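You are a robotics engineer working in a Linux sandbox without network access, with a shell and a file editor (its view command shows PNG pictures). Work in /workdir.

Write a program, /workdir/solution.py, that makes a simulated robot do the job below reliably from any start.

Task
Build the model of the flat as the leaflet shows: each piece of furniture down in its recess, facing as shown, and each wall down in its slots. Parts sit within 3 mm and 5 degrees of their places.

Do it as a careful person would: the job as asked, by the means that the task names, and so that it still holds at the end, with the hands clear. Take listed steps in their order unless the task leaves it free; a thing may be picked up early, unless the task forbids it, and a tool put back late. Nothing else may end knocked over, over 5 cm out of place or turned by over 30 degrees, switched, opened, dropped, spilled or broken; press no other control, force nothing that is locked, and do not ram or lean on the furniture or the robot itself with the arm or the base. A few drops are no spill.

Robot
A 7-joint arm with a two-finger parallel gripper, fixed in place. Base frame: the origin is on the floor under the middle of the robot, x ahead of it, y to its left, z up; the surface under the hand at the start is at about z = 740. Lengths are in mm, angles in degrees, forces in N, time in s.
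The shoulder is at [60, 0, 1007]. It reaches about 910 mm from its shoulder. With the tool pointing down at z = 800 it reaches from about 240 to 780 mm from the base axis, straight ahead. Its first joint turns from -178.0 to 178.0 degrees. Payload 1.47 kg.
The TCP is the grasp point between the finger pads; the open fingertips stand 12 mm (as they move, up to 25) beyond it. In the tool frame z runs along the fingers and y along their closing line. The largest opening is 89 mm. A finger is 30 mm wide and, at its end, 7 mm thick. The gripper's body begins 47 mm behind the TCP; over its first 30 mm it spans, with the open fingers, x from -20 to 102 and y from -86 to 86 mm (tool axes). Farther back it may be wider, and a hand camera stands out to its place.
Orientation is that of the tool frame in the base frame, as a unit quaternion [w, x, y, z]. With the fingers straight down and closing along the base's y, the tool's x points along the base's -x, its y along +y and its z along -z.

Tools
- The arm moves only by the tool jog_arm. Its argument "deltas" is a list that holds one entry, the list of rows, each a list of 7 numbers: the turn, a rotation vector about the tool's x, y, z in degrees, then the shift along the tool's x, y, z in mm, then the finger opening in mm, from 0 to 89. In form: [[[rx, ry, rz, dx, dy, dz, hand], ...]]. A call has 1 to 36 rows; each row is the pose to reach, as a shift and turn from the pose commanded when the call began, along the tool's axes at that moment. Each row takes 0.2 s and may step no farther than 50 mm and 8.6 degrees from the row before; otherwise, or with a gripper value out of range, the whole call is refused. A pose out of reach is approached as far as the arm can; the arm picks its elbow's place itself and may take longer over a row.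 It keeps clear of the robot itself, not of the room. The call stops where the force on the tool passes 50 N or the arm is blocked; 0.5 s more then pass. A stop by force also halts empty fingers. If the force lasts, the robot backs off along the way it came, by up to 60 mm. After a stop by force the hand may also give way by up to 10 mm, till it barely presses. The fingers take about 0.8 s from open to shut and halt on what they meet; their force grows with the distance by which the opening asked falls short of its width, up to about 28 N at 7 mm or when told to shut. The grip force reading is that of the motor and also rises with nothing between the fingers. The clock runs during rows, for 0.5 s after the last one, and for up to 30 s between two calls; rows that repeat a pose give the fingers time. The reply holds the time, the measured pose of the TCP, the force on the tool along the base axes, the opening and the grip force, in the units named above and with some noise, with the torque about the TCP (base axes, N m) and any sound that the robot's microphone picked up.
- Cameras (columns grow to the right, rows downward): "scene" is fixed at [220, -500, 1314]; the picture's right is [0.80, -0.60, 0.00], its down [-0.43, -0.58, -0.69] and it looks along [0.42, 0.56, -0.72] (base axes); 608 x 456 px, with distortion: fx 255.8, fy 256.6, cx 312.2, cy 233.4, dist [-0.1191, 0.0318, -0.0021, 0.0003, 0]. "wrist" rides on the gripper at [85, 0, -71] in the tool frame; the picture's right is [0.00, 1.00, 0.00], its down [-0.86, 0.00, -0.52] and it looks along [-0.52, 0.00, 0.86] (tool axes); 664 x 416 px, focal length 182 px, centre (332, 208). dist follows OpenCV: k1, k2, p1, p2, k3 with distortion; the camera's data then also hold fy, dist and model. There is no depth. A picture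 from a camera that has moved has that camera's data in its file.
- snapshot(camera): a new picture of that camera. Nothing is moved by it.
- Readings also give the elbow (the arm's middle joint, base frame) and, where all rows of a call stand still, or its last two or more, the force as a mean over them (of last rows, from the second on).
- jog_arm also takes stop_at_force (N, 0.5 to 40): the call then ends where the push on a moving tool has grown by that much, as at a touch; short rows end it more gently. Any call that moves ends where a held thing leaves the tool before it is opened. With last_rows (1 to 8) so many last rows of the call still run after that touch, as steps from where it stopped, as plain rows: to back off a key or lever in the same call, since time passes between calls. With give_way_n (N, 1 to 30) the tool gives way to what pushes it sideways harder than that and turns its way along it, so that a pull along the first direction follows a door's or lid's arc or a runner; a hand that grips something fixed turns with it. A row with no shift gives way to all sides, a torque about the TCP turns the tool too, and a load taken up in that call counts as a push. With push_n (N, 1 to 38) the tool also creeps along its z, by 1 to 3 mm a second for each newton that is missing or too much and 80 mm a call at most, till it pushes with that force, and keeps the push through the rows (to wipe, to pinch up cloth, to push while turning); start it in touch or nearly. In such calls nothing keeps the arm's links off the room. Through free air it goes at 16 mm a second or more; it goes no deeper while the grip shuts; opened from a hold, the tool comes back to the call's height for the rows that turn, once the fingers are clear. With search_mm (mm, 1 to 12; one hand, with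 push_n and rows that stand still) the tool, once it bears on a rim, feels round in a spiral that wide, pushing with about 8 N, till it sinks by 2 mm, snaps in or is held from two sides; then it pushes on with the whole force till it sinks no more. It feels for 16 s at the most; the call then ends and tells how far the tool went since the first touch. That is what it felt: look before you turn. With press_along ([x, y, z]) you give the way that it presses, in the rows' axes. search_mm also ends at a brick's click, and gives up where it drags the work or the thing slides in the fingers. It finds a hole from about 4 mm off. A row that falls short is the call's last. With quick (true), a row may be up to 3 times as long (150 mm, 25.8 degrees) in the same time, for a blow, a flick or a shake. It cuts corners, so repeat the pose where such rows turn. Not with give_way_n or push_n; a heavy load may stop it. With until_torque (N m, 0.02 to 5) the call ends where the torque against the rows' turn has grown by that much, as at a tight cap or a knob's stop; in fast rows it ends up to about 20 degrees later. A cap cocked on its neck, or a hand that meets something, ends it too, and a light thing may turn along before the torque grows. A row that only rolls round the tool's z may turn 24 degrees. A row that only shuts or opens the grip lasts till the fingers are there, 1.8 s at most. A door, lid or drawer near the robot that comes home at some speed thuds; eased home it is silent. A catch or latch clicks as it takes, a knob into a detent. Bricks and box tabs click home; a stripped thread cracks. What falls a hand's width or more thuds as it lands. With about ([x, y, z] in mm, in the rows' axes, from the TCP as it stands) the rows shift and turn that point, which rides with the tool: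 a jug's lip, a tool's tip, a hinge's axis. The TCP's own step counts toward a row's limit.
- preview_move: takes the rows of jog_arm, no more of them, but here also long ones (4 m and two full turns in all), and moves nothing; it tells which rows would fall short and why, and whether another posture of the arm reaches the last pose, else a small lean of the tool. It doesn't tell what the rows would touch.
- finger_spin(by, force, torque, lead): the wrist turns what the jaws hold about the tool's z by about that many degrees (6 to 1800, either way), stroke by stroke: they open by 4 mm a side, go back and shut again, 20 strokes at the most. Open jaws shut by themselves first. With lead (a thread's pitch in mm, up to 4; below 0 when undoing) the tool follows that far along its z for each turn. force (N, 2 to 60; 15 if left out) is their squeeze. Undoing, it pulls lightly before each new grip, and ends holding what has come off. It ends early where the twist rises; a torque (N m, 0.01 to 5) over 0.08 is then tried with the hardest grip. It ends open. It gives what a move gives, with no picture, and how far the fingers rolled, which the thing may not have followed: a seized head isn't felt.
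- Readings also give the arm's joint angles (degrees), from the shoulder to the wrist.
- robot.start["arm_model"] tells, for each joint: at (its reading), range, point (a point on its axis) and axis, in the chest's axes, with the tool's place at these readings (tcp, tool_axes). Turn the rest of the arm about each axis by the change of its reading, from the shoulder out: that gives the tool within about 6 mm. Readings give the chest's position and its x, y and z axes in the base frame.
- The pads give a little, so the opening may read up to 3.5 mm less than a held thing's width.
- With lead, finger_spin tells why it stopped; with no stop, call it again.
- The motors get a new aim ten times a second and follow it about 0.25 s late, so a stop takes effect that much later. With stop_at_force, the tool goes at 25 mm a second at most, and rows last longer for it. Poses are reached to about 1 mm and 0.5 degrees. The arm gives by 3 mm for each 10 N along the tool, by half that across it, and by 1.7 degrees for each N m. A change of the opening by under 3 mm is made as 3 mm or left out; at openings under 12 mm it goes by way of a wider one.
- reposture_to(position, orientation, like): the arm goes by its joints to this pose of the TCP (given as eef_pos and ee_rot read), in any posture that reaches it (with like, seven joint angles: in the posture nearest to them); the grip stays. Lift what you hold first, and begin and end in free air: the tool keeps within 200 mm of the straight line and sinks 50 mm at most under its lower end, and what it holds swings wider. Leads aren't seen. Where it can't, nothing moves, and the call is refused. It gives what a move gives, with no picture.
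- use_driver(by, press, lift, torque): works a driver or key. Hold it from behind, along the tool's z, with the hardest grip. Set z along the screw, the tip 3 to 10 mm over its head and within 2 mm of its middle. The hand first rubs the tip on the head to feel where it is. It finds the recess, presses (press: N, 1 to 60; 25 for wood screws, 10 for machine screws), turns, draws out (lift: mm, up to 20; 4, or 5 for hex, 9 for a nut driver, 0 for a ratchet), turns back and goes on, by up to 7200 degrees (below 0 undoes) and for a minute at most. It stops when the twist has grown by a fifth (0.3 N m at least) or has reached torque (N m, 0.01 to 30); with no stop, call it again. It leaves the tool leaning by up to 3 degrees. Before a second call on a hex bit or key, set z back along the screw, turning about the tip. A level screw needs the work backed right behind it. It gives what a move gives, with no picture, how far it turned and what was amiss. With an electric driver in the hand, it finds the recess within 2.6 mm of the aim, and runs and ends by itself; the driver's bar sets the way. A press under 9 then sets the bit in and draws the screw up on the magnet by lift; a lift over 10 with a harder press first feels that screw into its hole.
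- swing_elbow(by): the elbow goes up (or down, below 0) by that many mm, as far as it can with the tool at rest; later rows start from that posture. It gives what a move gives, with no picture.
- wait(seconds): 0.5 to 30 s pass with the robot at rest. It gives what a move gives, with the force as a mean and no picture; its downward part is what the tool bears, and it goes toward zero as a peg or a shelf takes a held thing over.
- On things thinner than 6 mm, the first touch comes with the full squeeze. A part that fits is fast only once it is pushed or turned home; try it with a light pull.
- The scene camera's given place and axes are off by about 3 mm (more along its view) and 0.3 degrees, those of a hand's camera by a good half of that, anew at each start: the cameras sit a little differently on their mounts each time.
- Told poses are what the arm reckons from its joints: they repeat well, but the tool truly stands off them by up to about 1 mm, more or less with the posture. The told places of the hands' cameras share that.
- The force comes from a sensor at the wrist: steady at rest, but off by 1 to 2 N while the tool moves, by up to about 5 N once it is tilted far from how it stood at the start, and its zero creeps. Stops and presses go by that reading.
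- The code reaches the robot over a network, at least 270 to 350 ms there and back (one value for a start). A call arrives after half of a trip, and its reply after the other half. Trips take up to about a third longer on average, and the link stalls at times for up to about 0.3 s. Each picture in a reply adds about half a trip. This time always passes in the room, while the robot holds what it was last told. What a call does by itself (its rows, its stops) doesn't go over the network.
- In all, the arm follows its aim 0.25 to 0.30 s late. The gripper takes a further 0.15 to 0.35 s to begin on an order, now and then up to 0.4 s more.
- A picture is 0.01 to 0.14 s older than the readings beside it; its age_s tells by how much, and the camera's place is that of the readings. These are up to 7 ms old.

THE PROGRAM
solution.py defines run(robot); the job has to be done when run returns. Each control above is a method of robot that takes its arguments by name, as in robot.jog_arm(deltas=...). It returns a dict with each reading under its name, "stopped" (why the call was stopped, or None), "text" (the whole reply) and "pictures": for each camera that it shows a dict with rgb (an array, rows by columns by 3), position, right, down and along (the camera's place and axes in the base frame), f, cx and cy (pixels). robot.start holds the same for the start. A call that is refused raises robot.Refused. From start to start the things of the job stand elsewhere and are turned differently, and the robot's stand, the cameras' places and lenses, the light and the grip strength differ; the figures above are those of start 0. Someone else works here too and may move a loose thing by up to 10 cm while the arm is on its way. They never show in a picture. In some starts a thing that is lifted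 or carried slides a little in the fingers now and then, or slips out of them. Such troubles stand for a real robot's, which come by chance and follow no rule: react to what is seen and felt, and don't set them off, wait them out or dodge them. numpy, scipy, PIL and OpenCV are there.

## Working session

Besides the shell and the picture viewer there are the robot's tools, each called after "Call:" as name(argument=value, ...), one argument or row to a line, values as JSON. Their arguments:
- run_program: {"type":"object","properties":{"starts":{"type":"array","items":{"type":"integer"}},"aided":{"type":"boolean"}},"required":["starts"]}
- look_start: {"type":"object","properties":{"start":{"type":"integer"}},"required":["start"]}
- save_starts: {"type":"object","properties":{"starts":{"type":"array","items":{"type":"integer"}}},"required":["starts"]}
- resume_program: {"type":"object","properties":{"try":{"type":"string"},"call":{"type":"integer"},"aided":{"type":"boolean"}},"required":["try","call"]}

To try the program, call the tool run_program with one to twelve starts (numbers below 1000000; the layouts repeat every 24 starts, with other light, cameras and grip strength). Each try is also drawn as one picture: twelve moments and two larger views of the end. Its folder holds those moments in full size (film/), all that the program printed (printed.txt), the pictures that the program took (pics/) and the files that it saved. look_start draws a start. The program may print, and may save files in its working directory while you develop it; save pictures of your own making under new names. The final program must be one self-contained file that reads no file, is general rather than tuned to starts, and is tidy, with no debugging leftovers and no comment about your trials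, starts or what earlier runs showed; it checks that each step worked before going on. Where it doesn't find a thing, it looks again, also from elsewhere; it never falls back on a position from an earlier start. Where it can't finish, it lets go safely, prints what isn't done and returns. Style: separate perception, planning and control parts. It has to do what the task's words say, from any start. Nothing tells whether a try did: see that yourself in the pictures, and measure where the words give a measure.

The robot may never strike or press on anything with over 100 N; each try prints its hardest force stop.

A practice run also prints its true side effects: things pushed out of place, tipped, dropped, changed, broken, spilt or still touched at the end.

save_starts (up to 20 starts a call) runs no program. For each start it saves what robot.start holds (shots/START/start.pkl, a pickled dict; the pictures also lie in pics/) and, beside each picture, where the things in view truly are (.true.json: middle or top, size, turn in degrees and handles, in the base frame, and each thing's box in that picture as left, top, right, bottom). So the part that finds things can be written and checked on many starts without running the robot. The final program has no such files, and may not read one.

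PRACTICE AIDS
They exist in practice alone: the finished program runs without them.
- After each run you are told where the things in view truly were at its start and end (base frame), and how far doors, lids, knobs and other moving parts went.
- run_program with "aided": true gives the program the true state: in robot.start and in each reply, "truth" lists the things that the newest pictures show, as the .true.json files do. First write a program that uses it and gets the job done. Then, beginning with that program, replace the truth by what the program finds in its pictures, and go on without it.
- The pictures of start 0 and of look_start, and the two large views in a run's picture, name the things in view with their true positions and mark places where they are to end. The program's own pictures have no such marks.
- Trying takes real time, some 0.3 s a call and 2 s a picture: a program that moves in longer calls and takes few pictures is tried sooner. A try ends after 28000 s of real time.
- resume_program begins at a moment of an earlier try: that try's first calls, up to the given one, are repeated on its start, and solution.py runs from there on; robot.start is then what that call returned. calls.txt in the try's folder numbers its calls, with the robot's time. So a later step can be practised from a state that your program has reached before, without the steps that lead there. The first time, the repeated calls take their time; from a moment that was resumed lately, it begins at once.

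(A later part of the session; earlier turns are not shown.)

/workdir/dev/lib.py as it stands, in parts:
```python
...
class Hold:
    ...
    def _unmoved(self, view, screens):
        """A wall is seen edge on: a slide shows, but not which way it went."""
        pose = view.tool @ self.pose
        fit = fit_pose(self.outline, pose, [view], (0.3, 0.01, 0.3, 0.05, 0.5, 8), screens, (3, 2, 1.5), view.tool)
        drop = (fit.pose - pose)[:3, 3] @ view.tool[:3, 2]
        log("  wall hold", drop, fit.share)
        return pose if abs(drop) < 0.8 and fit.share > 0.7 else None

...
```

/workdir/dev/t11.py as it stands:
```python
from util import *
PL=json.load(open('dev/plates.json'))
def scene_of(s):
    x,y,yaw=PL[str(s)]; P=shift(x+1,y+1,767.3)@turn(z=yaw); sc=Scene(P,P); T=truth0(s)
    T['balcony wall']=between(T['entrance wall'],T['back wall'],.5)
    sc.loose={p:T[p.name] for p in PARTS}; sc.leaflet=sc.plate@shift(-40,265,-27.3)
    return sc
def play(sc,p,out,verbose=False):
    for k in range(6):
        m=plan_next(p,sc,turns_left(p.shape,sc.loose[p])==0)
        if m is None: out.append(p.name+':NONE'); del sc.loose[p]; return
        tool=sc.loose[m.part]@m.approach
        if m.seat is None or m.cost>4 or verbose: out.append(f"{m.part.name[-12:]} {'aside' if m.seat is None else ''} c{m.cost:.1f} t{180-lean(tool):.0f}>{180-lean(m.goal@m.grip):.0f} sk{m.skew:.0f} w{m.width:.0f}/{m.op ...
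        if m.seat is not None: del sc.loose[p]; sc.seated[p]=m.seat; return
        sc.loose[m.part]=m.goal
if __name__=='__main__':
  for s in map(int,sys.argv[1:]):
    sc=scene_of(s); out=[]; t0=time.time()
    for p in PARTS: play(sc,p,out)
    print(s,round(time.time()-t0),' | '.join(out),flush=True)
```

```bash
cd /workdir && head -c 28000 src/g_job.py
```

```text
# ======================================================================================
# The job: getting about and looking
# ======================================================================================

SURFACE_HEIGHT = 740.0
SURVEY_SPOTS = [(-330, 0), (90, 200), (290, 130), (480, 130), (480, -100), (290, -100), (100, -150)]
FURTHER_SPOTS = [(400, 330), (-500, -100), (-500, 150), (-330, 300), (-100, -170), (-80, 190), (560, 20), (380, 20)]


class Scout:
    """Moves the hand about the table and keeps the scene up to date."""

    def __init__(self, arm):
        self.arm, self.scene, self.tone, self.hold = arm, None, None, None
        self.faced, self.fallen, self.searches = set(), set(), Counter()

    def load(self):
        """What the hand carries, in the tool's frame."""
        return Boxes() if self.hold is None else self.hold.part.shape.blocks.at(self.hold.pose)

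    def travel(self, goal, more=Boxes()):
        """Tells whether there was a way to the goal."""
        arm = self.arm
        legs = route(arm.aim, arm.joints, goal, hand_boxes(arm.opening) + self.load(), self.scene.obstacles() + more)
        for straight, pose in legs or []:
            if not (arm.go(pose) if straight else arm.reposture(pose)):
                raise Trouble(f"the arm stopped on its way: {arm.stopped}")
        return legs is not None

    def look(self):
        view = self.arm.look()
        self.tone = balance(view, self.tone)
        return view

    def look_at(self, points, distance, wish, *without):
        """A view of the points, or None where there is no place to look from."""
        unsure = self.scene.unsure()
        for tool in itertools.islice(lookouts(points, distance, self.scene, wish, self.arm.joints, *without), 8):
            if self.travel(tool, unsure):
                return self.look()
        return None

    def look_down_on(self, spots, distance=290):
        """Views of these places on the table, or of what stands there."""
        views = [self.look_at(carry(self.scene.table, [[x, y, 0]]), distance, from_above)
                 or self.look_at(carry(self.scene.table, [[x, y, 95]]), distance - 70, from_above) for x, y in spots]
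        return [view for view in views if view is not None]

    def find_the_plate(self):
        height = SURFACE_HEIGHT - TABLE_TOP
        for camera, swing in [("scene", 0), ("wrist", 0), ("scene", 50), ("wrist", -50), ("wrist", -50)]:
            if swing:
                self.arm.reposture(turn(z=swing) @ self.arm.aim)
            view = self.arm.look(camera)
            match, plate = find_plate(view, height)
            if match > 0.65:
                self.tone = table_tone(view, plate)
                balance(view, self.tone)
                self.scene = Scene(plate, plate, find_leaflet([view], plate))
                return
        raise Trouble("the plate isn't to be seen")

    def feel_the_plate(self):
        """The height of the plate's top, from a touch with the shut fingers."""
        spot = carry(self.scene.plate, [-30, 0, tip_reach(0)])
        tool = tool_pose(spot, np.degrees(np.arctan2(spot[1], spot[0])))
        self.arm.set_opening(0)
        height = None
        if self.travel(raised(tool, 70)):
            if self.arm.lower(raised(tool, 12)) and not self.arm.lower(raised(tool, -12), 1.5, 3):
                height = self.arm.pose[2, 3] - tip_reach(0)
            self.arm.go(raised(tool, 70))
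        self.arm.set_opening(WIDEST)
        return height

    def calibrate(self):
        """Looks at the plate from all round, for its pose and for the camera's on the hand."""
        scene, views = self.scene, []
        for yaw, slant, distance in [(180, 25, 270), (250, 30, 230), (290, 10, 280), (0, 25, 260), (90, 10, 230)]:
            wish = from_side((scene.plate @ turn(z=yaw))[:3, 0], slant)
            views.append(self.look_at(scene.plate[None, :3, 3], distance, wish))
        views = [view for view in views if view is not None]
        self.tone = np.median([table_tone(view, scene.plate) for view in views], axis=0)
        for view in views:
            self.tone = balance(view, self.tone)
        scene.plate = fit_pose(PLATE, scene.plate, views, [0.01, 0.01, 3, 8, 8, 0.01], windows=(8, 6, 4, 2)).pose
        scene.leaflet = find_leaflet(views, scene.plate)
        fits = [(view, fit_pose(PLATE, scene.plate, [view], [1, 1, 1, 5, 5, 5])) for view in views]
        fits = [(view, fit) for view, fit in fits if fit.count > 200 and fit.share > 0.7]
        if len(fits) < 2:
            raise Trouble("the plate doesn't look as the leaflet shows")
        height = self.feel_the_plate()
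        self.arm.mount, scene.plate = calibrate_mount(
            [view for view, _ in fits], [inverse(view.pose) @ fit.pose for view, fit in fits], height)
        log("mount", untwist(self.arm.mount), len(fits), "felt", height, "plate", untwist(scene.plate)[2:], "leaflet", untwist(inverse(scene.plate) @ scene.leaflet)[2:5])
        scene.table = scene.plate
        for view in views:
            view.pose = view.told @ self.arm.mount
        return views

    def survey(self):
        self.find_the_plate()
        scene, views = self.scene, self.calibrate()
        for spots in (SURVEY_SPOTS, FURTHER_SPOTS):
            if len(scene.loose) < len(PARTS):
                views += self.look_down_on(spots)
                if scene.rack is None:
                    self.note_the_rack(views)
                spot(FURNITURE, views, scene, WHOLE_TABLE)
        scene.surveyed = True
        log("missing", [p.name for p in PARTS if p not in scene.loose])

    def note_the_rack(self, views):
        """Finds the rack, and which wall stands where in it."""
        scene = self.scene
        sighting = find_rack(views, scene, WHOLE_TABLE, RACK_ROWS)
        if sighting is None or sighting.score < 0.55:
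            return
        scene.rack = sighting.pose
        sides = [self.look_at(carry(scene.rack, [[0, 30 * side, 100]]), 220, from_side(side * scene.rack[:3, 1], 25))
                 for side in (1, -1)]
        scene.racked = sort_walls(WALLS, scene.rack, RACK_ROWS, views + [view for view in sides if view])
        for part, place in scene.racked.items():
            scene.note(part, scene.rack @ place)
        log("walls", [(p.name[:5], *np.round(untwist(scene.racked[p])[[2, 4]]).tolist()) for p in WALLS])

    def find_the_rack_again(self, views, area):
        scene = self.scene
        rows = [(part.shape.size[0], scene.racked[part][1, 3]) for part in scene.in_rack()]
        sighting = find_rack(views, scene, area, rows) if rows else None
        if sighting is None or sighting.score < 0.6:
            return
        there, here = (examine_rack(pose, rows, views, scene).score for pose in (sighting.pose, scene.rack))
        if there > here + 0.1:
            rack = sighting.pose
            if rack[:3, 0] @ scene.rack[:3, 0] < 0:
                rack = rack @ shift(y=2 * np.mean(rows, axis=0)[1]) @ turn(z=180)
            for part in scene.in_rack():
                (scene.note if part in scene.loose else scene.lose)(part, rack @ scene.racked[part])
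            scene.rack = rack

    def find_in_rack(self, part, views):
        """Tells whether a wall stands in its row of the rack."""
        scene = self.scene
        sighting = examine_row(part.shape, scene.rack @ scene.racked[part], views, scene.screens(part))
        log("  in rack", untwist(inverse(scene.rack @ scene.racked[part]) @ sighting.pose), sighting.edges, sighting.colours)
        if sighting.edges > 0.55 and sighting.colours > 0.7:
            scene.note(part, sighting.pose)
        return part in scene.loose

    def seek(self, part):
        """Looks for a part: round where it was last seen, then all over the table."""
        scene, views = self.scene, []
        x, y, _ = carry(inverse(scene.table), scene.lost.get(part, scene.plate)[:3, 3])
        self.faced.discard(part)
        self.searches[part] += 1
        for spots, area in [([(x - 50, y + 30), (x + 50, y - 50)], (x - 220, x + 220, y - 220, y + 220)),
                            ([(0, 0)] + SURVEY_SPOTS, WHOLE_TABLE), (FURTHER_SPOTS, WHOLE_TABLE)]:
            views += self.look_down_on(spots, 250)
            if not views:
                continue
            if part.is_wall and scene.rack is None:
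                self.note_the_rack(views)
            elif part.is_wall:
                if not self.find_in_rack(part, views):
                    self.find_the_rack_again(views, area)
                    self.find_in_rack(part, views)
            elif part in self.fallen or spots is FURTHER_SPOTS:
                self.fallen.add(part)
                spot([part], views, scene, area, ALL_WAYS, (False, True))
            else:
                spot([part], views, scene, area)
            if part in scene.loose:
                log("  found again", part.name, untwist(scene.loose[part]))
                del self.searches[part]
                return
        raise Trouble(f"the {part.name} isn't to be found")

    def sight(self, part, views):
        """Fits a loose part to fresh views, of which the last has to show it."""
        scene = self.scene
        pose, screens = scene.loose[part], scene.screens(part)
        if part.is_wall:
            sighting = examine(part.shape, pose, views, screens, STANDING, (10, 6, 4, 2, 1.5))
        else:
            sighting = examine(part.shape, pose, views[-1:], screens, RESTING if scene.on_table(part, pose) else NEARLY)
        log("  sight", untwist(inverse(scene.loose[part]) @ sighting.pose), sighting.edges, sighting.colours)
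        if sighting.score < 0.55 and sighting.edges < 0.7:
            scene.lose(part, pose)
            raise Trouble(f"the {part.name} isn't where it was")
        if len(views) > 1 and not (part.is_wall or part.handles or len(part.turns) > 1):
            same, other = (examine(part.shape, spun(part.shape, sighting.pose, yaw), views, screens) for yaw in (0, 180))
            log("  ways", same.score, other.score)
            sighting = other if other.score > same.score + 0.03 else sighting
        moved = displacement(part.shape, scene.loose[part], sighting.pose)
        scene.note(part, sighting.pose)
        if moved > 10:
            raise Trouble(f"the {part.name} isn't quite where it was")

    def check_surroundings(self, view):
        scene = self.scene
        gone = [part for part in FURNITURE if part in scene.loose and has_gone(part, scene, view)]
        for part in gone:
            scene.lose(part, scene.loose[part])
        if gone:
            raise Trouble(f"the {gone[0].name} has been moved")

    def check_facing(self, part):
        """Tells the front of a plain cabinet, and which end is up, by its handles."""
        scene, (end, front, top), height = self.scene, part.shape.high, part.handles[0][1]
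        plain = []
        for side in (-1, 1):
            pose = scene.loose[part]
            face = carry(pose, [[x, side * (front + 1), z] for x in (-end, end) for z in (height - 28, height + 8)])
            view = self.look_at(face, 170, squarely_from(side * pose[:3, 1]), part)
            if view is None:
                continue
            self.sight(part, [view])
            shown = handles_show(part, scene.loose[part], view, scene.screens(part))
            log("  handles", side, shown)
            if shown is not None and shown[0] > 5:
                over = abs(shown[1] - (top - height)) < abs(shown[1] - height) and part in self.fallen
                pose = spun(part.shape, scene.loose[part], 180 * (side > 0))
                scene.note(part, pose @ shift(z=top) @ turn(y=180) if over else pose)
                self.faced.add(part)
                return
            if shown is not None and shown[0] < 3.5:
                plain.append(side)
        if len(plain) == 1 and part not in self.fallen:
            scene.note(part, spun(part.shape, scene.loose[part], 180 * (plain[0] < 0)))
            self.faced.add(part)


# ======================================================================================
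# The job: handling the parts
# ======================================================================================

ATTEMPTS, SEARCHES = 12, 3
HOVER = 8.0
NUDGES = [(0, 0), (0, 0), (1.5, 0), (-1.5, 0), (0, 1.2), (0, -1.2), (3, 0), (-3, 0)]


class Builder(Scout):
    """Takes the parts one by one and seats them."""

    def __init__(self, arm):
        super().__init__(arm)
        self.move, self.origin, self.setbacks = None, None, 0

    def pick(self, move):
        arm, scene, part = self.arm, self.scene, move.part
        rise = hover_height(part, scene.loose[part], scene.loose[part] @ move.approach, move.opening)
        high = first_look(move, scene.loose[part], rise, scene.plate[2, 3] + 125)
        if high is None or not self.travel(high, scene.unsure()):
            raise Trouble(f"there is no way to the {part.name}")
        views = [self.look()]
        self.check_surroundings(views[0])
        self.sight(part, views)
        arm.ask = move.opening
        hover = raised(scene.loose[part] @ move.approach, rise)
        if not (self.travel(hover) if part.is_wall else arm.lower(hover)):
            raise Trouble(f"the hand met something over the {part.name}")
        arm.set_opening(move.opening)
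        views.append(self.look())
        self.check_surroundings(views[1])
        self.sight(part, views)
        if not arm.lower(scene.loose[part] @ move.approach):
            raise Trouble(f"the hand met something at the {part.name}")
        arm.set_opening(move.width - 9)
        log("  grip", arm.opening, "of", move.width, arm.force, "tilt", 180 - lean(arm.pose), move.grip[:3, 3])
        self.origin, screens = scene.loose[part], scene.screens(part)
        if part in scene.in_rack() and lean(self.origin) < 1:
            scene.racked[part] = inverse(scene.rack) @ self.origin
        scene.lose(part, self.origin)
        if not -4 < arm.opening - move.width < 2.5 + 0.5 * move.skew:
            raise Trouble(f"the fingers missed the {part.name}")
        if move.skew > 1:
            stood = inverse(arm.pose) @ self.origin
            arm.follow(line(arm.aim, raised(arm.aim, 15), 5) + [raised(arm.aim, 15)] * 3)
            view = self.look()
            in_hand = turned_pose(part, [stood, squared(stood, part)], view, screens)
        else:
            view = self.look()
            in_hand = squared(inverse(view.tool) @ gripped_pose(part, self.origin, views + [view], screens), part)
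        scene.forget(part)
        self.hold, self.move, self.setbacks = Hold(part, in_hand, arm.opening, view, screens), move, 0
        if not arm.go(raised(arm.aim, 45), step=12):
            raise Trouble(f"lifting the {part.name} failed: {arm.stopped}")
        self.check_hold()

    def withdraw(self):
        """Opens a little, rises clear of everything and opens wide."""
        arm, things = self.arm, self.scene.obstacles()
        if arm.ask < arm.opening - 3:
            arm.set_opening(arm.opening + 7)
        self.hold = None
        rise = next((up for up in range(0, 150, 10) if min(
            hand_boxes(opening).at(raised(arm.aim, up)).gap(things, 25) for opening in (arm.opening, WIDEST)) > 20), 150)
        if rise:
            arm.go(raised(arm.aim, rise), step=15)
        arm.set_opening(WIDEST)

    def check_hold(self):
        """A view, in which the held part has been seen in the fingers."""
        view = self.look()
        if not self.hold.update(view, self.scene.screens()):
            self.setbacks += 1
            raise Trouble(f"the {self.hold.part.name} doesn't sit well in the fingers")
        return view

    def take_aim(self):
        """The plate's pose as the hand's camera sees it from here."""
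        view, scene = self.check_hold(), self.scene
        plate = locate_plate([view], scene, self.load().at(view.tool))
        if plate is None:
            raise Trouble("the plate isn't where it was")
        scene.plate = level(plate, scene.plate[2, 3])
        return plate

    def insert(self, seat, depth):
        """Lowers the held part into this pose, giving way to the rim. Tells whether it got in."""
        arm, tool = self.arm, seat @ inverse(self.hold.pose)

        def height():
            return (arm.pose - tool)[2, 3]

        arm.follow(line(arm.aim, raised(tool, depth + HOVER), 3) + [raised(tool, depth + HOVER)] * 2)
        hanging, give = arm.force, np.zeros(3)
        for _ in range(5):
            arm.lower(shift(*give) @ raised(tool, -4), 1.3, 5)
            touch = height()
            log("  insert", round(touch, 1), untwist(inverse(seat) @ arm.pose @ self.hold.pose), arm.force - hanging)
            if touch < 1.2:
                return True
            arm.follow([shift(*give) @ raised(tool, touch - 2)] * 4)
            push = (arm.force - hanging) * [1, 1, 0]
            log("  press", round(height(), 1), arm.force - hanging)
            if touch - height() < 0.7 and (np.linalg.norm(push) < 1 or height() < depth - 3.5):
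                break
            give = np.clip(give + np.clip(push / 4, -0.7, 0.7), -1.5, 1.5)
            arm.follow([shift(*give) @ raised(tool, height() + 0.3)] * 2)
        if height() < depth - 3.5:
            return True
        arm.go(raised(arm.aim, HOVER + max(0, depth - height())), step=3)
        return False

    def feel_way_in(self, find_seat, depth):
        """Tries the seat, and then places a little to each side of it."""
        for along, across in NUDGES:
            seat, sideways = find_seat(), unit(self.arm.aim[:3, 1] * [1, 1, 0])
            if self.insert(shift(*(along * np.cross(sideways, UP) + across * sideways)) @ seat, depth):
                return
        raise Trouble(f"the {self.hold.part.name} doesn't go in")

    def seat(self):
        arm, scene, part, seat = self.arm, self.scene, self.move.part, self.move.seat
        side, height = way_in(part, seat, scene)

        def above(plate, up):
            return plate @ shift(*side, part.depth + up) @ seat @ inverse(self.hold.pose)

        if not self.travel(above(scene.plate, height)):
            raise Trouble(f"there is no way to the {part.name}'s place")
        plate = self.take_aim()
        if not (arm.go(above(plate, height)) and arm.lower(above(plate, HOVER))):
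            raise Trouble(f"the {part.name} met something on its way down")
        self.feel_way_in(lambda: self.take_aim() @ seat, part.depth)
        scene.seated[part] = seat
        self.withdraw()
        self.check_seat(part)

    def check_seat(self, part):
        scene, seat = self.scene, self.scene.plate @ self.scene.seated[part]
        if part.is_wall:
            outward = seat[:3, 1] * np.sign((seat - scene.plate)[:3, 3] @ seat[:3, 1])
            view = self.look_at(carry(seat, [[0, 0, 85]]), 220, either_side(outward, 35), part)
        else:
            view = self.look()
        if view is not None and not self.confirm(part, [view]):
            raise Trouble(f"the {part.name} isn't down in its place")

    def confirm(self, part, views):
        """Whether the views show a part still seated. If not, the scene is put right."""
        scene = self.scene
        sighting, down = examine_seat(part, scene.plate @ scene.seated[part], views, scene)
        if down or sighting.pixels < 200:
            return True
        if sighting.score > 0.5:
            scene.note(part, sighting.pose)
        else:
            scene.lose(part, sighting.pose)
            self.fallen.add(part)
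        return False

    def put_down(self, goal):
        arm, scene, part = self.arm, self.scene, self.hold.part
        if not self.travel(raised(goal @ inverse(self.hold.pose), 45)):
            raise Trouble(f"there is no way to put the {part.name} down")
        view = self.look()
        self.hold.update(view, scene.screens())
        if self.setbacks < 2:
            self.check_surroundings(view)
        tool = goal @ inverse(self.hold.pose)
        arm.go(raised(tool, 45))
        if arm.lower(raised(tool, 6)):
            arm.lower(raised(tool, -6), 1.5)
        log("  put down", untwist(inverse(goal) @ arm.pose @ self.hold.pose))
        scene.note(part, goal)
        self.withdraw()

    def put_in_rack(self):
        """Lowers the held wall into its row, however it hangs, and lets it settle between the pads."""
        arm, scene, part = self.arm, self.scene, self.hold.part
        place = scene.rack @ scene.racked[part]
        tool, height = place @ inverse(self.hold.pose), 70
        if not self.travel(raised(tool, height)):
            raise Trouble("there is no way to the rack")
        for across in (0, 1.2, -1.2, 2.4, -2.4, 0):
            arm.go(raised(tool @ shift(y=across), height + 3), step=3)
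            arm.lower(raised(tool @ shift(y=across), -3), 3)
            height = (arm.pose - tool)[2, 3]
            log("  rack", across, round(height, 1), arm.force)
            if height < RACK_DEPTH - 4:
                break
        arm.set_opening(self.move.width + 6)
        self.hold = None
        scene.lose(part, place)
        self.withdraw()

    def put_back(self):
        if self.hold.part.is_wall:
            self.put_in_rack()
        else:
            self.put_down(self.origin)

    def step(self, part):
        """Does the next thing that brings this part nearer to its seat."""
        scene = self.scene
        if self.hold is None:
            for other in [other for other in scene.lost if other is not part and not self.searches[other]]:
                self.attempt(self.seek, other)
            if part not in scene.loose:
                self.seek(part)
            if part.handles and part not in self.faced and turns_left(part.shape, scene.loose[part]) == 0:
                self.check_facing(part)
            ready = turns_left(part.shape, scene.loose[part]) == 0 and (part in self.faced or not part.handles)
            move = plan_next(part, scene, ready)
            if move is None:
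                raise Trouble(f"the {part.name} can't be reached")
            log("  move", move.part.name, "seat" if move.seat is not None else "aside", round(move.cost, 1))
            self.pick(move)
        if self.setbacks >= 2:
            self.put_back()
        elif self.move.seat is None:
            self.put_down(self.move.goal)
        else:
            self.seat()

    def recover(self):
        """After a step that failed: gets the hand clear, and finds out whether it still holds."""
        arm, scene = self.arm, self.scene
        if self.hold is not None:
            arm.rest(4)
            if arm.opening > min(self.hold.opening, self.move.width) - 3:
                self.setbacks += 1
                underside = self.load().at(arm.aim).corners()[:, 2].min()
                arm.go(raised(arm.aim, max(0, scene.plate[2, 3] + 30 - underside)), step=12)
                return
            scene.lose(self.hold.part, arm.pose @ self.hold.pose)
            self.fallen.add(self.hold.part)
        self.withdraw()

    def let_go(self):
        """Sets down what the hand still holds, where it was taken from or else where it is."""
        if self.hold is not None:
            self.setbacks = 2
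            self.attempt(self.put_back)
        if self.hold is not None:
            self.attempt(self.arm.lower, raised(self.arm.aim, -250))
            self.scene.lose(self.hold.part, self.arm.pose @ self.hold.pose)
            self.attempt(self.withdraw)

    def attempt(self, action, *arguments):
        """Tells whether the action went through."""
        try:
            action(*arguments)
            return True
        except (Trouble, self.arm.robot.Refused, ValueError) as trouble:
            log("TROUBLE", trouble if isinstance(trouble, Trouble) else __import__("traceback").format_exc())
            return False

    def install(self, part):
        for _ in range(ATTEMPTS):
            if part in self.scene.seated or self.searches[part] >= SEARCHES:
                break
            log(part.name)
            if not self.attempt(self.step, part) and not self.attempt(self.recover):
                self.attempt(self.recover)
        self.let_go()

    def inspect(self, parts):
        """Looks at the model from all round, for parts that aren't down in their places."""
        scene, centre = self.scene, carry(self.scene.plate, [[0, 0, 90]])
        wishes = [from_side((scene.plate @ turn(z=yaw))[:3, 0], 30) for yaw in (215, 325)] + [from_above]
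        views = [view for view in (self.look_at(centre, 240, wish) for wish in wishes) if view is not None]
        for part in parts:
            if views and part in scene.seated:
                log(part.name)
                self.confirm(part, views)

    def build(self):
        self.survey()
        for parts in (FURNITURE, WALLS):
            for _ in range(2):
                for part in parts:
                    self.install(part)
                self.attempt(self.inspect, parts)
                if all(part in self.scene.seated for part in parts):
                    break


def run(robot):
    builder = Builder(Arm(robot))
    builder.attempt(builder.build)
    builder.let_go()
    left = [part.name for part in PARTS if builder.scene is None or part not in builder.scene.seated]
    print("Not in place: " + ", ".join(left) if left else "The flat is built.")
```

```bash
cd /workdir && cat dev/util.py dev/sub.py dev/p.sh dev/ev.sh dev/views.py dev/x_rec.py dev/x_log.py dev/resume.sh; ls; ls runs 2>/dev/null | tail -20; df -h . | tail -1
```

```text
import sys; sys.path.insert(0,'/workdir/dev')
from lib import *
import cam, json, glob, pickle, time
from mont import mont
np.set_printoptions(precision=2,suppress=True,linewidth=220)
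def wview(p,opening=89,off=0,mount=np.eye(4)):
    v=View(dict(p,position=p['position']-off)); v.put_on_hand(opening,mount); return v
def draw(view,items,screens=Boxes(),scale=2):
    im=cv2.resize(view.rgb[:,:,::-1].copy(),None,fx=scale,fy=scale,interpolation=cv2.INTER_CUBIC)
    for sh,po in items:
        P=carry(po,sh.edge_points); P=P[view.sees(P,screens+sh.blocks.grown(-.05).at(po))]
        for u in (view.project(P)+.5)*scale-.5: cv2.circle(im,(int(round(u[0]*16)),int(round(u[1]*16))),12,(0,0,255),-1,cv2.LINE_AA,4)
    return im
def face(view,pose,o,ex,ey,xr,yr,res,grid=True):
    xs=np.arange(xr[0],xr[1],res); ys=np.arange(yr[1],yr[0],-res)
    X=carry(pose,np.array(o)+xs[None,:,None]*np.array(ex)+ys[:,None,None]*np.array(ey))
    uv=view.project(X).astype('f4'); im=cv2.remap(view.rgb[:,:,::-1].copy(),uv[...,0],uv[...,1],cv2.INTER_CUBIC)
    if grid:
        for x in range(int(np.ceil(xr[0]/10))*10,int(xr[1])+1,10):
            for y in range(int(np.ceil(yr[0]/10))*10,int(yr[1])+1,10):
                cv2.drawMarker(im,(int(round((x-xr[0])/res)),int(round((yr[1]-y)/res))),(0,0,255) if x or y else (255,0,255),0,5)
    return im
def truth0(s):
    T={}
    for c in ['scene','wrist']:
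        for t in json.load(open(f'/workdir/shots/{s%24}/pics/000_{c}.true.json'))['things']: T[t['name'][6:]]=shift(*t['centre'][:2],t['foot_top_z'][0])@turn(z=t['yaw'])
    return T
import re,os
def load_survey(run):
    f=f'/workdir/runs/{run}/survey.pkl'
    if os.path.exists(f): return pickle.load(open(f,'rb'))
    txt=open(f'/workdir/runs/{run}/printed.txt').read().strip().split('\n')
    off=np.array(json.loads(txt[-1]))
    V=[wview(p,89,off) for p in cam.wrists(run)]
    sc=View(cam.load(f'/workdir/runs/{run}/pics/000_scene.png'))
    _,P0=find_plate(sc,766)
    P0=fit_pose(PLATE,P0,V[3:6],[.01,.01,3,8,8,.01],windows=(8,6,4,2)).pose
    vs=[];ss=[]
    for v in V:
        ft=fit_pose(PLATE,P0,[v],[1,1,1,5,5,5],windows=(5,3,2,1.5))
        if ft.count>300 and ft.share>.8: vs.append(v);ss.append(inverse(v.pose)@ft.pose)
    M,P=calibrate_mount(vs,ss,766)
    res=np.array([untwist(inverse(P)@v.told@M@s) for v,s in zip(vs,ss)])
    M2,P2=calibrate_mount(vs,ss,None)
    print(run,len(vs),untwist(M),untwist(P)[2:5],'rms',res.std(0),'free z',round(P2[2,3],2))
    for v in V: v.pose=v.told@M
    pickle.dump((V,sc,P),open(f,'wb')); return V,sc,P
RUNS=sorted(os.path.basename(d) for d in glob.glob('/workdir/runs/013_*'))
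def layout(run): return int(run.split('start')[1])%24
class Rec:
    def __init__(self,run):
        self.run=run; d=pickle.load(open(f'/workdir/runs/{run}/rec.pkl','rb')); self.v=d['views']; self.fits=d['fits']; self.d=d
        self.files=sorted(glob.glob(f'/workdir/runs/{run}/pics/*wrist.png'),key=lambda f:int(os.path.basename(f).split('_')[0]))
        self.map={}
        pos=np.array([json.load(open(f[:-4]+'.json'))['position'] for f in self.files])
        j=0
        for i,v in enumerate(self.v):
            dist=np.linalg.norm(pos[j:]-v['told'][:3,3],axis=1); ok=np.nonzero(dist<1.6)[0]
            k=j+ok[0]
            while k+1<len(pos) and np.linalg.norm(pos[k+1]-pos[k])<0.3 and False: k+=1
            self.map[i]=k; j=k+1
    def view(self,i):
        r=self.v[i]; p=cam.load(self.files[self.map[i]]); p['position']=r['told'][:3,3]
        v=View(p); v.told=r['told']; v.put_on_hand(r['opening'],r['mount'])
        if not hasattr(self,'tone'): self.tone=state(self.run,self.d['states'][0][0])[1]['tone']
        balance(v,self.tone); return v
BY={p.name:p for p in PARTS}
def crop(view,items,centre,half=60,scale=4,screens=Boxes(),dots=True):
    u=view.project(np.array([centre]))[0]; x0,y0=(u-half).astype(int)
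    M=np.float32([[scale,0,(-x0+.5)*scale-.5],[0,scale,(-y0+.5)*scale-.5]])
    im=cv2.warpAffine(view.rgb[:,:,::-1].copy(),M,(2*half*scale,)*2,flags=cv2.INTER_CUBIC)
    for (sh,po),col in zip(items,[(0,0,255),(0,255,0),(255,0,255)]):
        P=carry(po,sh.edge_points); P=P[view.sees(P,screens+sum((s.blocks.grown(-.05).at(p) for s,p in items),Boxes()))]
        for q in (view.project(P)-[x0,y0]+.5)*scale-.5: cv2.circle(im,(int(round(q[0]*16)),int(round(q[1]*16))),16,col,-1,cv2.LINE_AA,4)
    return im
def events(R):
    """per part: list of fits in order"""
    E=[];cur=None
    for f in R.fits:
        by=f['by']
        if f['name'] in BY and ('pick' in by or 'seat' in by):
            if cur is None or cur['name']!=f['name'] or ('sight' in by and cur['grip'] is not None): cur=dict(name=f['name'],sight=[],grip=None,hold=[],plate=[],seated=None); E.append(cur)
            if 'sight' in by: cur['sight'].append(f)
            elif by[-1]=='pick': cur['grip']=f
            elif by[-1]=='check_hold': cur['hold'].append(f)
            elif by[-1]=='seat': cur['seated']=f
        elif f['name']=='Assembly': cur['plate'].append(f)
    return [e for e in E if e['grip'] is not None]
def state(run,call):
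    import io
    class U(pickle.Unpickler):
        def persistent_load(s,n): return BY[n]
    d=pickle.load(open(f'/workdir/runs/{run}/rec.pkl','rb'))
    s=[s for s in d['states'] if s[0]==call][0]; d=U(io.BytesIO(s[2])).load()
    sc=Scene(d['scene']['table'],d['scene']['plate']); sc.__dict__.update(d['scene']); return sc,d
def sub(f,*pairs):
    s=open(f).read()
    for a,b in zip(pairs[::2],pairs[1::2]):
        assert s.count(a)>=1,(f,a); s=s.replace(a,b)
    open(f,'w').write(s)
#!/bin/bash
sed -E 's/np.float(64|32)//g; s/ +/ /g; s/-0\. /0 /g; s/-0\.\]/0]/g; s/([ []) ?0\. /\10 /g; s/\[ /[/g; s/ \]/]/g; s/([^0-9])0\.([0-9])/\1.\2/g' /workdir/runs/$1/log.txt | grep -v "stop: stopped in row .*the force on the tool changed" | cut -c1-${2:-170}
#!/bin/bash
# events of a run, with line numbers; full log in /tmp/lSTART
s=${1##*start}; /workdir/dev/p.sh $1 > /tmp/l$s
grep -n "TROUBLE\|SLID\|stop:\|aside\|Traceback\|Error\|^missing \[.\+\]" /tmp/l$s | sed 's/TROUBLE the //; s/stop: stopped //; s/the held thing left the tool.*/SLIP/' | cut -c1-70 | awk -F: '{k=$0; sub(/^[0-9]+:/,"",k); if(k==p){n++}else{if(n)printf "(x%d) ",n+1; n=0; printf "| %s ",$0}; p=k} END{if(n)printf "(x%d)",n+1; print ""}'
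import sys; sys.path.insert(0,'/workdir/dev')
from util import *
ims=[];R={}
for a in sys.argv[1:]:
    run,idx=a.split(':')
    r=R.setdefault(run,Rec(run))
    for i in idx.split(','):
        im=r.view(int(i)).rgb[:,:,::-1].copy(); cv2.putText(im,i,(4,16),0,.6,(0,0,255),2); ims.append(im)
c=2 if len(ims)<=4 else 3
while len(ims)%c: ims.append(ims[0]*0)
cv2.imwrite('/tmp/a.png',np.vstack([np.hstack(ims[k:k+c]) for k in range(0,len(ims),c)]))


# ---- development recorder
import pickle, sys as _sys, traceback, time as _time
_REC = dict(views=[], fits=[], states=[])
_fit_pose, _look, _run, _step = fit_pose, Arm.look, run, Builder.step
_names = {id(p.shape): p.name for p in PARTS}
_calls = [0]
class _P(pickle.Pickler):
    def persistent_id(self, o):
        return o.name if isinstance(o, Part) else None
def _dump(b):
    import io
    f = io.BytesIO()
    _P(f).dump(dict(scene=b.scene.__dict__, tone=b.tone, faced=b.faced, fallen=b.fallen, mount=b.arm.mount, offsets=b.arm.offsets, aim=b.arm.aim, ask=b.arm.ask))
    return f.getvalue()
def _step2(self, part):
    if self.hold is None:
        _REC["states"].append((_calls[0], part.name, _dump(self))); log("  @call", _calls[0], "cpu", round(_time.process_time()), "wall", round(_time.time() - _T0))
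    return _step(self, part)
def _look2(self, camera="wrist"):
    v = _look(self, camera)
    if camera == "wrist":
        v.index = len(_REC["views"]); _REC["views"].append(dict(told=v.told, opening=self.opening, mount=self.mount, focal=v.focal, centre=v.centre, call=_calls[0]))
        log("  view", v.index) if _VIEWLOG else None
    return v
_VIEWLOG = True
_TRUTH, _B = [None], [None]
_update, _hinit, _binit = Hold.update, Hold.__init__, Builder.__init__
def _say_truth(h, view):
    T = _TRUTH[0]
    if not T: return
    T = T["things"] if isinstance(T, dict) else T
    t = [t for t in T if t["name"][6:] == h.part.name]
    if not t: return log("  TRUTH none")
    t = t[0]; _REC.setdefault("truth", {})[view.index] = t; P = view.tool @ h.pose; c = carry(P, h.part.shape.hull.centres[0])
    log("  TRUTH-est in tool axes", (np.array(t["centre"]) - c) @ view.tool[:3, :3], "yaw", round(wrap(t["yaw"] - heading(P)), 1), "tilt", t["tilt"], "est", round(lean(P), 1), "h", t["foot_top_z"][1] - t["foot_top_z"][0])
def _update2(self, view, screens):
    _REC.setdefault("holds", []).append((self.part.name, view.index, self.pose.copy(), True, (screens.axes, screens.centres, screens.halves)))
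    r = _update(self, view, screens); _say_truth(self, view); return r
def _hinit2(self, part, pose, opening, view, screens):
    _REC.setdefault("holds", []).append((part.name, view.index, pose.copy(), None, (screens.axes, screens.centres, screens.halves)))
    _hinit(self, part, pose, opening, view, screens); _say_truth(self, view)
Hold.update, Hold.__init__ = _update2, _hinit2
_survey = Builder.survey
def _survey2(self):
    blob = globals().get("_RESUME")
    if blob is None: return _survey(self)
    import io, base64
    class U(pickle.Unpickler):
        def persistent_load(s, n): return [p for p in PARTS if p.name == n][0]
    d = U(io.BytesIO(base64.b64decode(blob))).load()
    self.scene = Scene(d["scene"]["table"], d["scene"]["plate"]); self.scene.__dict__.update(d["scene"])
    self.tone, self.faced, self.fallen = d["tone"], d["faced"], d["fallen"]
    self.arm.mount, self.arm.offsets, self.arm.aim, self.arm.ask = d["mount"], d["offsets"], d["aim"], d["ask"]
    _calls[0] = _RESUME_CALL
Builder.survey = _survey2
def fit_pose(shape, pose, views, slack, screens=Boxes(), *a, **k):
    f = _fit_pose(shape, pose, views, slack, screens, *a, **k)
    names = [fr.name for fr in traceback.extract_stack()][-6:-1]
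    if "spot" not in names and "examine_both_ways" not in names:
        _REC["fits"].append(dict(name=_names.get(id(shape), type(shape).__name__), by=names, views=[getattr(v, "index", None) for v in views], pose=pose, out=f.pose, share=f.share, screens=(screens.axes, screens.centres, screens.halves)))
    return f
Arm.look, Builder.step = _look2, _step2
class _Counting:
    def __init__(self, r): self._r = r
    def __getattr__(self, k):
        a = getattr(self._r, k)
        if k in ("start", "Refused"): return a
        def f(*x, **y):
            _calls[0] += 1
            r = a(*x, **y)
            if k == "snapshot": _TRUTH[0] = r.get("truth")
            return r
        return f
def run(robot):
    global _T0
    _T0 = _time.time(); _LOG[0] = open("log.txt", "w")
    try:
        _run(_Counting(robot))
    except BaseException:
        log(traceback.format_exc()); raise
    finally:
        pickle.dump(_REC, open("rec.pkl", "wb"))


_LOG = [None]
def log(*words):
    np.set_printoptions(precision=2, suppress=True, linewidth=200)
    if _LOG[0] is not None:
        print(*[np.round(w, 2) if isinstance(w, (float, np.ndarray)) else w for w in words], file=_LOG[0], flush=True)
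#!/bin/bash
# dev/resume.sh RUN CALL : dev build that begins from the state recorded at that call
cd /workdir; python3 - "$1" "$2" > /tmp/res.py <<'P'
import sys,pickle,base64
d=pickle.load(open(f'/workdir/runs/{sys.argv[1]}/rec.pkl','rb'))
s=[s for s in d['states'] if s[0]==int(sys.argv[2])][0]
print(f'_RESUME_CALL = {s[0]}\n_RESUME = "{base64.b64encode(s[2]).decode()}"')
P
./build.sh dev/x_rec.py /tmp/res.py "${@:3}"
build.sh
dev
pics
runs
shots
solution.py
src
start0
017_start3
018_start0
019_start0
019_start1
020_start1
020_start2
020_start3
020_start4
021_start1
021_start17
021_start7
021_start9
022_start17
022_start9
023_start17
023_start9
024_start11
024_start15
024_start21
024_start5
/dev/vda        252G  3.7G   78G   5% /
```

```bash
cd /workdir && for r in 024_start15 024_start21 024_start5 024_start11; do dev/p.sh $r | grep -A1 "wall hold" | grep -v "^--" | paste - - | sed 's/TRUTH-est in tool axes//; s/ wall hold//' | awk '{printf "%s;", $0} END{print ""}' | sed 's/yaw [^ ]* //g; s/ est [^ ]* h [^;]*//g' | cut -c1-2200; done; cat dev/t34.py | head -40; cat dev/t24.py
```

```text
 -.22 1.0	  [.83 .32 -1.17] tilt 0; -.97 .97	  [.65 .64 -.33] tilt 0; -.49 1.0	  [.76 .59 -1.15] tilt 0; -1.34 .97	  [.21 .69 -.64] tilt 0; -.48 1.0	  [.66 1.4 -1.11] tilt 0; -1.75 1.0	  [.43 .95 -.62] tilt 0; .01 1.0	  [.42 .59 -.84] tilt 0; -1.16 .97	  [-.1 .65 -.82] tilt 0; -.46 1.0	  [.78 -.43 -.59] tilt 0; -1.74 1.0	  [.21 .06 -.86] tilt 0; .36 1.0	  [.73 .56 -.73] tilt 0; .06 1.0	  [.54 1.74 -.91] tilt 0; .49 1.0	  [1.04 .91 -.22] tilt 0; .06 1.0	  [.89 .99 -1.08] tilt 0; -.09 .95	  [.61 -.67 -1.] tilt 0; .08 1.0	  [.22 -.28 .02] tilt 0; -.12 1.0	  [-1.23 -1.01 -.95] tilt 0; .09 1.0	  [.36 -.47 -.16] tilt 0; .42 1.0	  [1.38 -.03 -.33] tilt 0; -.87 1.0	  [.91 .92 -.88] tilt 0;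 -.11 1.0	  [.75 .33 -.81] tilt 0; -.5 1.0	  [.8 .48 -.57] tilt 0; .62 1.0	  [.36 .46 -.32] tilt 0; -.74 1.0	 TRUTH none; -.7 1.0	 TRUTH none; 1.65 .97	 TRUTH none; -.52 1.0	 TRUTH none; -1.51 1.0	 TRUTH none; -1.04 1.0	 TRUTH none; -.3 1.0	 TRUTH none; -.0 .94	 TRUTH none; 1.32 .97	 TRUTH none; -1.13 1.0	 TRUTH none; -.46 1.0	 TRUTH none; -2.51 1.0	 TRUTH none; -.08 1.0	  [-.49 -.24 -.49] tilt 0; -.1 .95	  [-.31 .58 -.16] tilt 0; .05 .98	  [-.62 .97 -.14] tilt 0; -.84 1.0	 TRUTH none; -1.15 1.0	 TRUTH none; -1.38 1.0	 TRUTH none; -1.41 1.0	 TRUTH none; -1.2 1.0	 TRUTH none; -1.03 1.0	 TRUTH none;
 .03 1.0	  [-.07 -.13 -.57] tilt 0; -.34 1.0	  [-.5 -.33 -.58] tilt 0; -.04 .98	  [.75 -.28 -.44] tilt 0; -.03 1.0	  [-.02 .32 -1.12] tilt 0; -.13 .95	  [-.34 .32 -.61] tilt 0; .02 1.0	  [-.81 -.53 -.52] tilt 0; -.09 1.0	  [-.2 .07 -.41] tilt 0; .0 1.0	  [.53 .35 -.24] tilt 0; .74 .86	  [1.07 -.26 3.75] tilt 2; .6 .86	  [1.77 -.4 3.74] tilt 3; .68 .86	  [1.62 -.53 3.9] tilt 2; .18 1.0	  [.39 -.52 -.36] tilt 0; .42 1.0	  [.25 -.63 -1.35] tilt 0; .43 1.0	  [-.63 -.72 -.42] tilt 0; .02 1.0	 TRUTH none; -.14 .98	 TRUTH none; .58 1.0	 TRUTH none; .0 1.0	  [-.42 -.01 -.4] tilt 0; .38 1.0	  [-1.04 -.24 -.25] tilt 0; .53 1.0	  [-1.05 -.1 -.25] tilt 0;
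 .22 1.0	  [-.13 .58 .54] tilt 0; .01 .95	  [-.35 .49 .25] tilt 0; .28 .98	  [-1.13 -.07 .85] tilt 0; -.02 .92	  [-.14 .28 .9] tilt 0; -.0 .95	  [.3 .03 .7] tilt 0; .01 1.0	  [.78 1.01 .25] tilt 0; .1 .98	  [-1.02 .79 .4] tilt 0; .1 .95	  [-.72 .14 .74] tilt 0; .13 .98	  [-.37 -.22 .3] tilt 0; -.06 1.0	  [-.46 .82 .33] tilt 0; -.49 .95	  [-.5 .05 1.] tilt 0; -.45 .93	  [-.88 .7 .46] tilt 0; .26 1.0	 TRUTH none; -.33 .95	 TRUTH none; .65 .98	 TRUTH none; -.06 1.0	  [.83 -1.18 .47] tilt 0; .11 .95	  [.68 -.77 6.19] tilt 3; .17 .95	  [.7 -.75 6.1] tilt 3; -.1 1.0	  [.38 .4 .49] tilt 3; 3.74 .98	  [.06 -.04 3.06] tilt 1; -.3 1.0	  [1. -.93 .87] tilt 0; -.21 1.0	  [-.3 -.51 1.07] tilt 0; 6.46 1.0	  [-.02 -.56 8.57] tilt 0; .01 1.0	  [-.51 .7 1.12] tilt 0; .19 1.0	  [.11 .68 .88] tilt 0; .33 1.0	  [.94 .81 .45] tilt 0;
 .25 .98	  [.98 -.42 -.21] tilt 0; -.21 1.0	  [.98 -.14 .26] tilt 0; -.01 1.0	  [.18 .28 .05] tilt 0; -.02 1.0	  [.57 -.32 -.38] tilt 0; -.06 1.0	  [.94 -.06 -.28] tilt 0; -.3 1.0	  [.22 -.06 .32] tilt 0; -.02 1.0	  [-.03 .16 .19] tilt 0; .09 .98	  [-.12 .02 .16] tilt 0; .17 1.0	  [0 .33 .09] tilt 0; 2.91 1.0	  [1.69 -.05 5.58] tilt 1; .17 1.0	  [.67 .05 -.15] tilt 0; -.73 1.0	  [.12 .24 -.87] tilt 0; .11 .98	  [.51 -.21 -.78] tilt 0; .16 1.0	 TRUTH none; -.19 .93	 TRUTH none; .35 .98	 TRUTH none; -.05 1.0	  [.18 -.61 .1] tilt 0; .23 .98	  [.11 -.54 -.28] tilt 0; .75 1.0	  [.25 -.08 .33] tilt 0;
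from util import *
import lib
out=[]
lib.log=lambda *w: out.append(w)
for run in sys.argv[1:]:
    R=Rec(run); S=R.d['states']; seen=set(); rows=[]
    for f in R.fits:
        if f['by'][-2:]==['examine_seat','examine'] and f['name'] in BY and (f['name'],tuple(f['views'])) not in seen:
            seen.add((f['name'],tuple(f['views']))); p=BY[f['name']]
            class Sc:
                def screens(s,*a): return Boxes(*f['screens'])
            _,ok=examine_seat(p,f['pose'],[R.view(i) for i in f['views']],Sc()); w=out[-1]
            if not ok or w[1]>2 or w[7]>w[2]+.05 or w[2]<.6: rows.append(f"{p.name[-9:]}/{len(f['views'])} {'ok' if ok else 'NO'} {w[1]} {w[2]:.2f}/{w[3]:.2f} up {w[6]} {w[7]:.2f}")
    print(run,' | '.join(rows))
from t11 import *
for p in FURNITURE:
    for wi,way in enumerate(ALL_WAYS[1:]):
        res=[]; t0=time.time()
        for yaw in (10,100,200):
            sc=scene_of(3); sc.loose={q:o for q,o in sc.loose.items() if q.is_wall}
            sc.loose[p]=sc.table@shift(300,-20,TABLE_TOP)@turn(z=yaw)@resting(p.shape,way); out=[]
            play(sc,p,out); res.append('X' if any('NONE' in o for o in out) else str(len(out)))
        print(p.name[-8:],wi+1,''.join(res),round(time.time()-t0),end=' | ',flush=True)
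    print()
```

```bash
cd /workdir && for s in 15 21 5 11; do dev/ev.sh 024_start$s; done; grep -n "coffee" /tmp/l21 | head; grep -n "seated" /tmp/l21 | head -8; grep -n -B3 -A1 "plate isn't" /tmp/l21 | cut -c1-120 | head -30
```

```text
| 368:long inner wall doesn't sit well in the fingers (x5) | 560:entrance wall doesn't sit well in the fingers | 613:balcony wall doesn't sit well in the fingers (x12)
| 126:coffee table isn't down in its place | 129: move coffee table aside 4.6 | 171:coffee table isn't down in its place | 260:coffee table doesn't go in | 263: SLID [-7.74 2.57 -.03] 9 17 | 343:coffee table doesn't go in | 398: SLID [-8.75 1.92 1.2] 11 20 | 444:coffee table doesn't go in | 447: SLID [-2.08 3.62 -2.65] 9 19 | 539:coffee table doesn't go in | 552:coffee table isn't where it was | 575:TROUBLE Traceback (most recent call last): | 601:ValueError: zero-size array to reduction operation maximum which h | 607:TROUBLE Traceback (most recent call last): | 633:ValueError: zero-size array to reduction operation maximum which h | 655: SLID [-1.21 .2 -1.15] 112 128 | 790: SLID [0 0. 14.39] 4 30 | 794: SLID [0 0 15.38] 24 60 | 822: in row 5: SLIP | 823:part slipped out of the fingers | 891:TROUBLE Traceback (most recent call last): | 917:ValueError: zero-size array to reduction operation maximum which h 
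| 270: stop: SLIP | 271:part slipped out of the fingers | 279: move bed aside 3.7 | 286:fingers missed the bed | 294: move bed aside 3.8 | 297:bed isn't where it was | 305: move bed aside 7.3 | 307:bed has been moved | 315: move bed aside 3.9 | 322:fingers missed the bed | 330: move bed aside 7.9 | 333:bed isn't where it was | 341: move bed aside 3.7 | 344:bed isn't where it was | 352: move bed aside 3.7 | 359:fingers missed the bed | 367: move bed aside 7.9 | 370:bed isn't where it was | 378: move bed aside 3.9 | 385:fingers missed the bed | 393: move bed aside 4.0 | 400:fingers missed the bed | 408: move bed aside 3.9 | 411:bed isn't where it was | 500: move bed aside 14.4 | 506:bed isn't quite where it was | 509:bed can't be reached (x11) | 706:plate isn't where it was (x2) | 736:back wall doesn't sit well in the fingers (x2)
| 172: SLID [0 0. 5.09] 32 68 | 202: stop: SLIP | 203:part slipped out of the fingers | 211: move washstand aside 3.8 | 360: stop: SLIP | 361:part slipped out of the fingers | 369: move larder aside 2.9 | 391: move larder aside 3.1 | 404: SLID [0 0. 7.9] 30 41 | 405: SLID [-4.46 1.68 2.56] 41 64 | 411: move larder aside 2.9 | 569:entrance wall doesn't sit well in the fingers 
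101:coffee table
103: move coffee table seat 1.0
126:TROUBLE the coffee table isn't down in its place
127:coffee table
129: move coffee table aside 4.6
146:coffee table
148: move coffee table seat .6
171:TROUBLE the coffee table isn't down in its place
172:coffee table
174: move coffee table seat 2.4
46: seated .6 .86 .97 3716 up 1.8 .99
72: seated .3 .99 .96 3652 up .9 .94
100: seated .4 .91 .86 1264 up 3.8 .93
125: seated .7 .79 .84 841 up 3.5 .93
170: seated .4 .83 .83 840 up 3.8 .97
666: seated .2 .75 .81 3721 up 3.8 .72
693: seated .6 .99 .84 1114 up 2.4 .97
721: seated .5 .84 .84 1311 up 1.3 .84
```

```bash
cd /workdir && cat dev/t11.py; for s in 15 21 5 11; do grep "^ plate" /tmp/l$s | awk '{print $(NF-1), $NF}' | sort -n | head -12 | tr '\n' ';'; echo; done
```

```text
from util import *
PL=json.load(open('dev/plates.json'))
def scene_of(s):
    x,y,yaw=PL[str(s)]; P=shift(x+1,y+1,767.3)@turn(z=yaw); sc=Scene(P,P); T=truth0(s)
    T['balcony wall']=between(T['entrance wall'],T['back wall'],.5)
    sc.loose={p:T[p.name] for p in PARTS}; sc.leaflet=sc.plate@shift(-40,265,-27.3)
    return sc
def play(sc,p,out,verbose=False):
    for k in range(6):
        m=plan_next(p,sc,turns_left(p.shape,sc.loose[p])==0)
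        if m is None: out.append(p.name+':NONE'); del sc.loose[p]; return
        tool=sc.loose[m.part]@m.approach
        if m.seat is None or m.cost>4 or verbose: out.append(f"{m.part.name[-12:]} {'aside' if m.seat is None else ''} c{m.cost:.1f} t{180-lean(tool):.0f}>{180-lean(m.goal@m.grip):.0f} sk{m.skew:.0f} w{m.width:.0f}/{m.opening:.0f}")
        if m.seat is not None: del sc.loose[p]; sc.seated[p]=m.seat; return
        sc.loose[m.part]=m.goal
if __name__=='__main__':
  for s in map(int,sys.argv[1:]):
    sc=scene_of(s); out=[]; t0=time.time()
    for p in PARTS: play(sc,p,out)
    print(s,round(time.time()-t0),' | '.join(out),flush=True)
31 .81;32 .78;46 .98;82 .9;117 1.0;161 .98;190 .99;196 .97;210 1.0;217 1.0;253 .99;262 .93;
34 .82;39 .72;82 .84;118 .89;180 .95;182 .96;192 .99;201 1.0;203 1.0;204 1.0;204 1.0;254 .98;
14 .57;18 .5;30 1.0;40 .32;40 .98;75 .99;97 .98;137 1.0;206 1.0;228 .9;246 1.0;268 1.0;
10 .8;19 1.0;27 .93;53 1.0;152 1.0;190 1.0;196 1.0;200 1.0;208 1.0;241 1.0;247 .99;264 .99;
```

```bash
cd /workdir && sed -n 262,290p /tmp/l5 | cut -c1-200; sed -n 196,214p /tmp/l11 | cut -c1-200; sed -n 356,372p /tmp/l11 | cut -c1-200
```

```text
 ways .83 .49
 grip 45.9 of 46.0 [-.52 .03 .07] tilt .26 [0 0 32.5]
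 view 82
 hold ref 131
 TRUTH-est in tool axes [-.41 -.69 .6] yaw .4 tilt 0 est .1 h 40.0
 view 83
 hold 131 of 131
 TRUTH-est in tool axes [-.55 -.5 .29] yaw .5 tilt 0 est .1 h 40.0
 stop: the held thing left the tool; the commanded pose is now the measured one [-.1 .6 -.5]
TROUBLE the part slipped out of the fingers
bed
 @call 296 cpu 60 wall 564
 view 84
 view 85
 spot [('bed', .49, (.75), 4679), ('bed', .51, (.68), 3838), ('bed', .39, (.79), 4475), ('bed', .27, (.8), 4687), ('bed', .42, (.62), 3273), ('bed', .33, (.68), 5147)]
 spot []
 found again bed [-179.38 2.24 4.66 496.36 -66.36 806.44]
 move bed aside 3.7
 view 86
 sight [-.04 -.03 -.25 -1.69 1.69 .1] .39 .74
 view 87
 sight [-.18 .19 -.78 -.28 -1.16 -.73] .44 .68
 ways .56 .55
 grip 37.0 of 46.0 [-.63 -.24 -.06] tilt 25.22 [0 9.58 -4.62]
TROUBLE the fingers missed the bed
bed
 @call 309 cpu 66 wall 588
 view 88
 view 89
 view 59
 hold ref 60
 TRUTH-est in tool axes [.09 .4 .22] yaw .5 tilt 0 est .1 h 40.0
 view 60
 hold 60 of 60
 TRUTH-est in tool axes [.71 -.18 .41] yaw .5 tilt 0 est .1 h 40.0
 stop: the held thing left the tool; the commanded pose is now the measured one [1.5 1.9 -.7]
TROUBLE the part slipped out of the fingers
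washstand
 @call 218 cpu 48 wall 440
 view 61
 view 62
 spot [('hstand', .84, (.81), 1107), ('hstand', .84, (.81), 1107), ('hstand', .39, (.64), 1324), ('hstand', .34, (.65), 1334), ('hstand', .47, (.27), 549), ('hstand', .21
 spot []
 found again washstand [78.08 63.14 -78.08 386.93 -102.47 756.83]
 move washstand aside 3.8
 view 63
 sight [.01 0 0 .01 .1 .35] 1.0 .81
 view 64
 TRUTH-est in tool axes [1.01 -.05 -.31] yaw -.3 tilt 0 est .1 h 86.0
 view 103
 hold 78 of 78
 TRUTH-est in tool axes [1.35 -.57 -.17] yaw -.3 tilt 0 est .1 h 87.0
 stop: the held thing left the tool; the commanded pose is now the measured one [3.1 11.3 -.1]
TROUBLE the part slipped out of the fingers
larder
 @call 371 cpu 60 wall 707
 view 104
 view 105
 spot [('larder', .76, (.92), 3959), ('larder', .75, (.92), 3959), ('larder', .14, (.81), 3874), ('larder', .26, (.57), 2769), ('larder', .26, (.57), 2769), ('larder', .1
 spot []
 found again larder [89.89 -53.18 89.89 564.38 -204.56 775.03]
 move larder aside 2.9
 view 106
 sight [.05 0 0 -.04 -.08 -.68] .87 .97
 view 107
```

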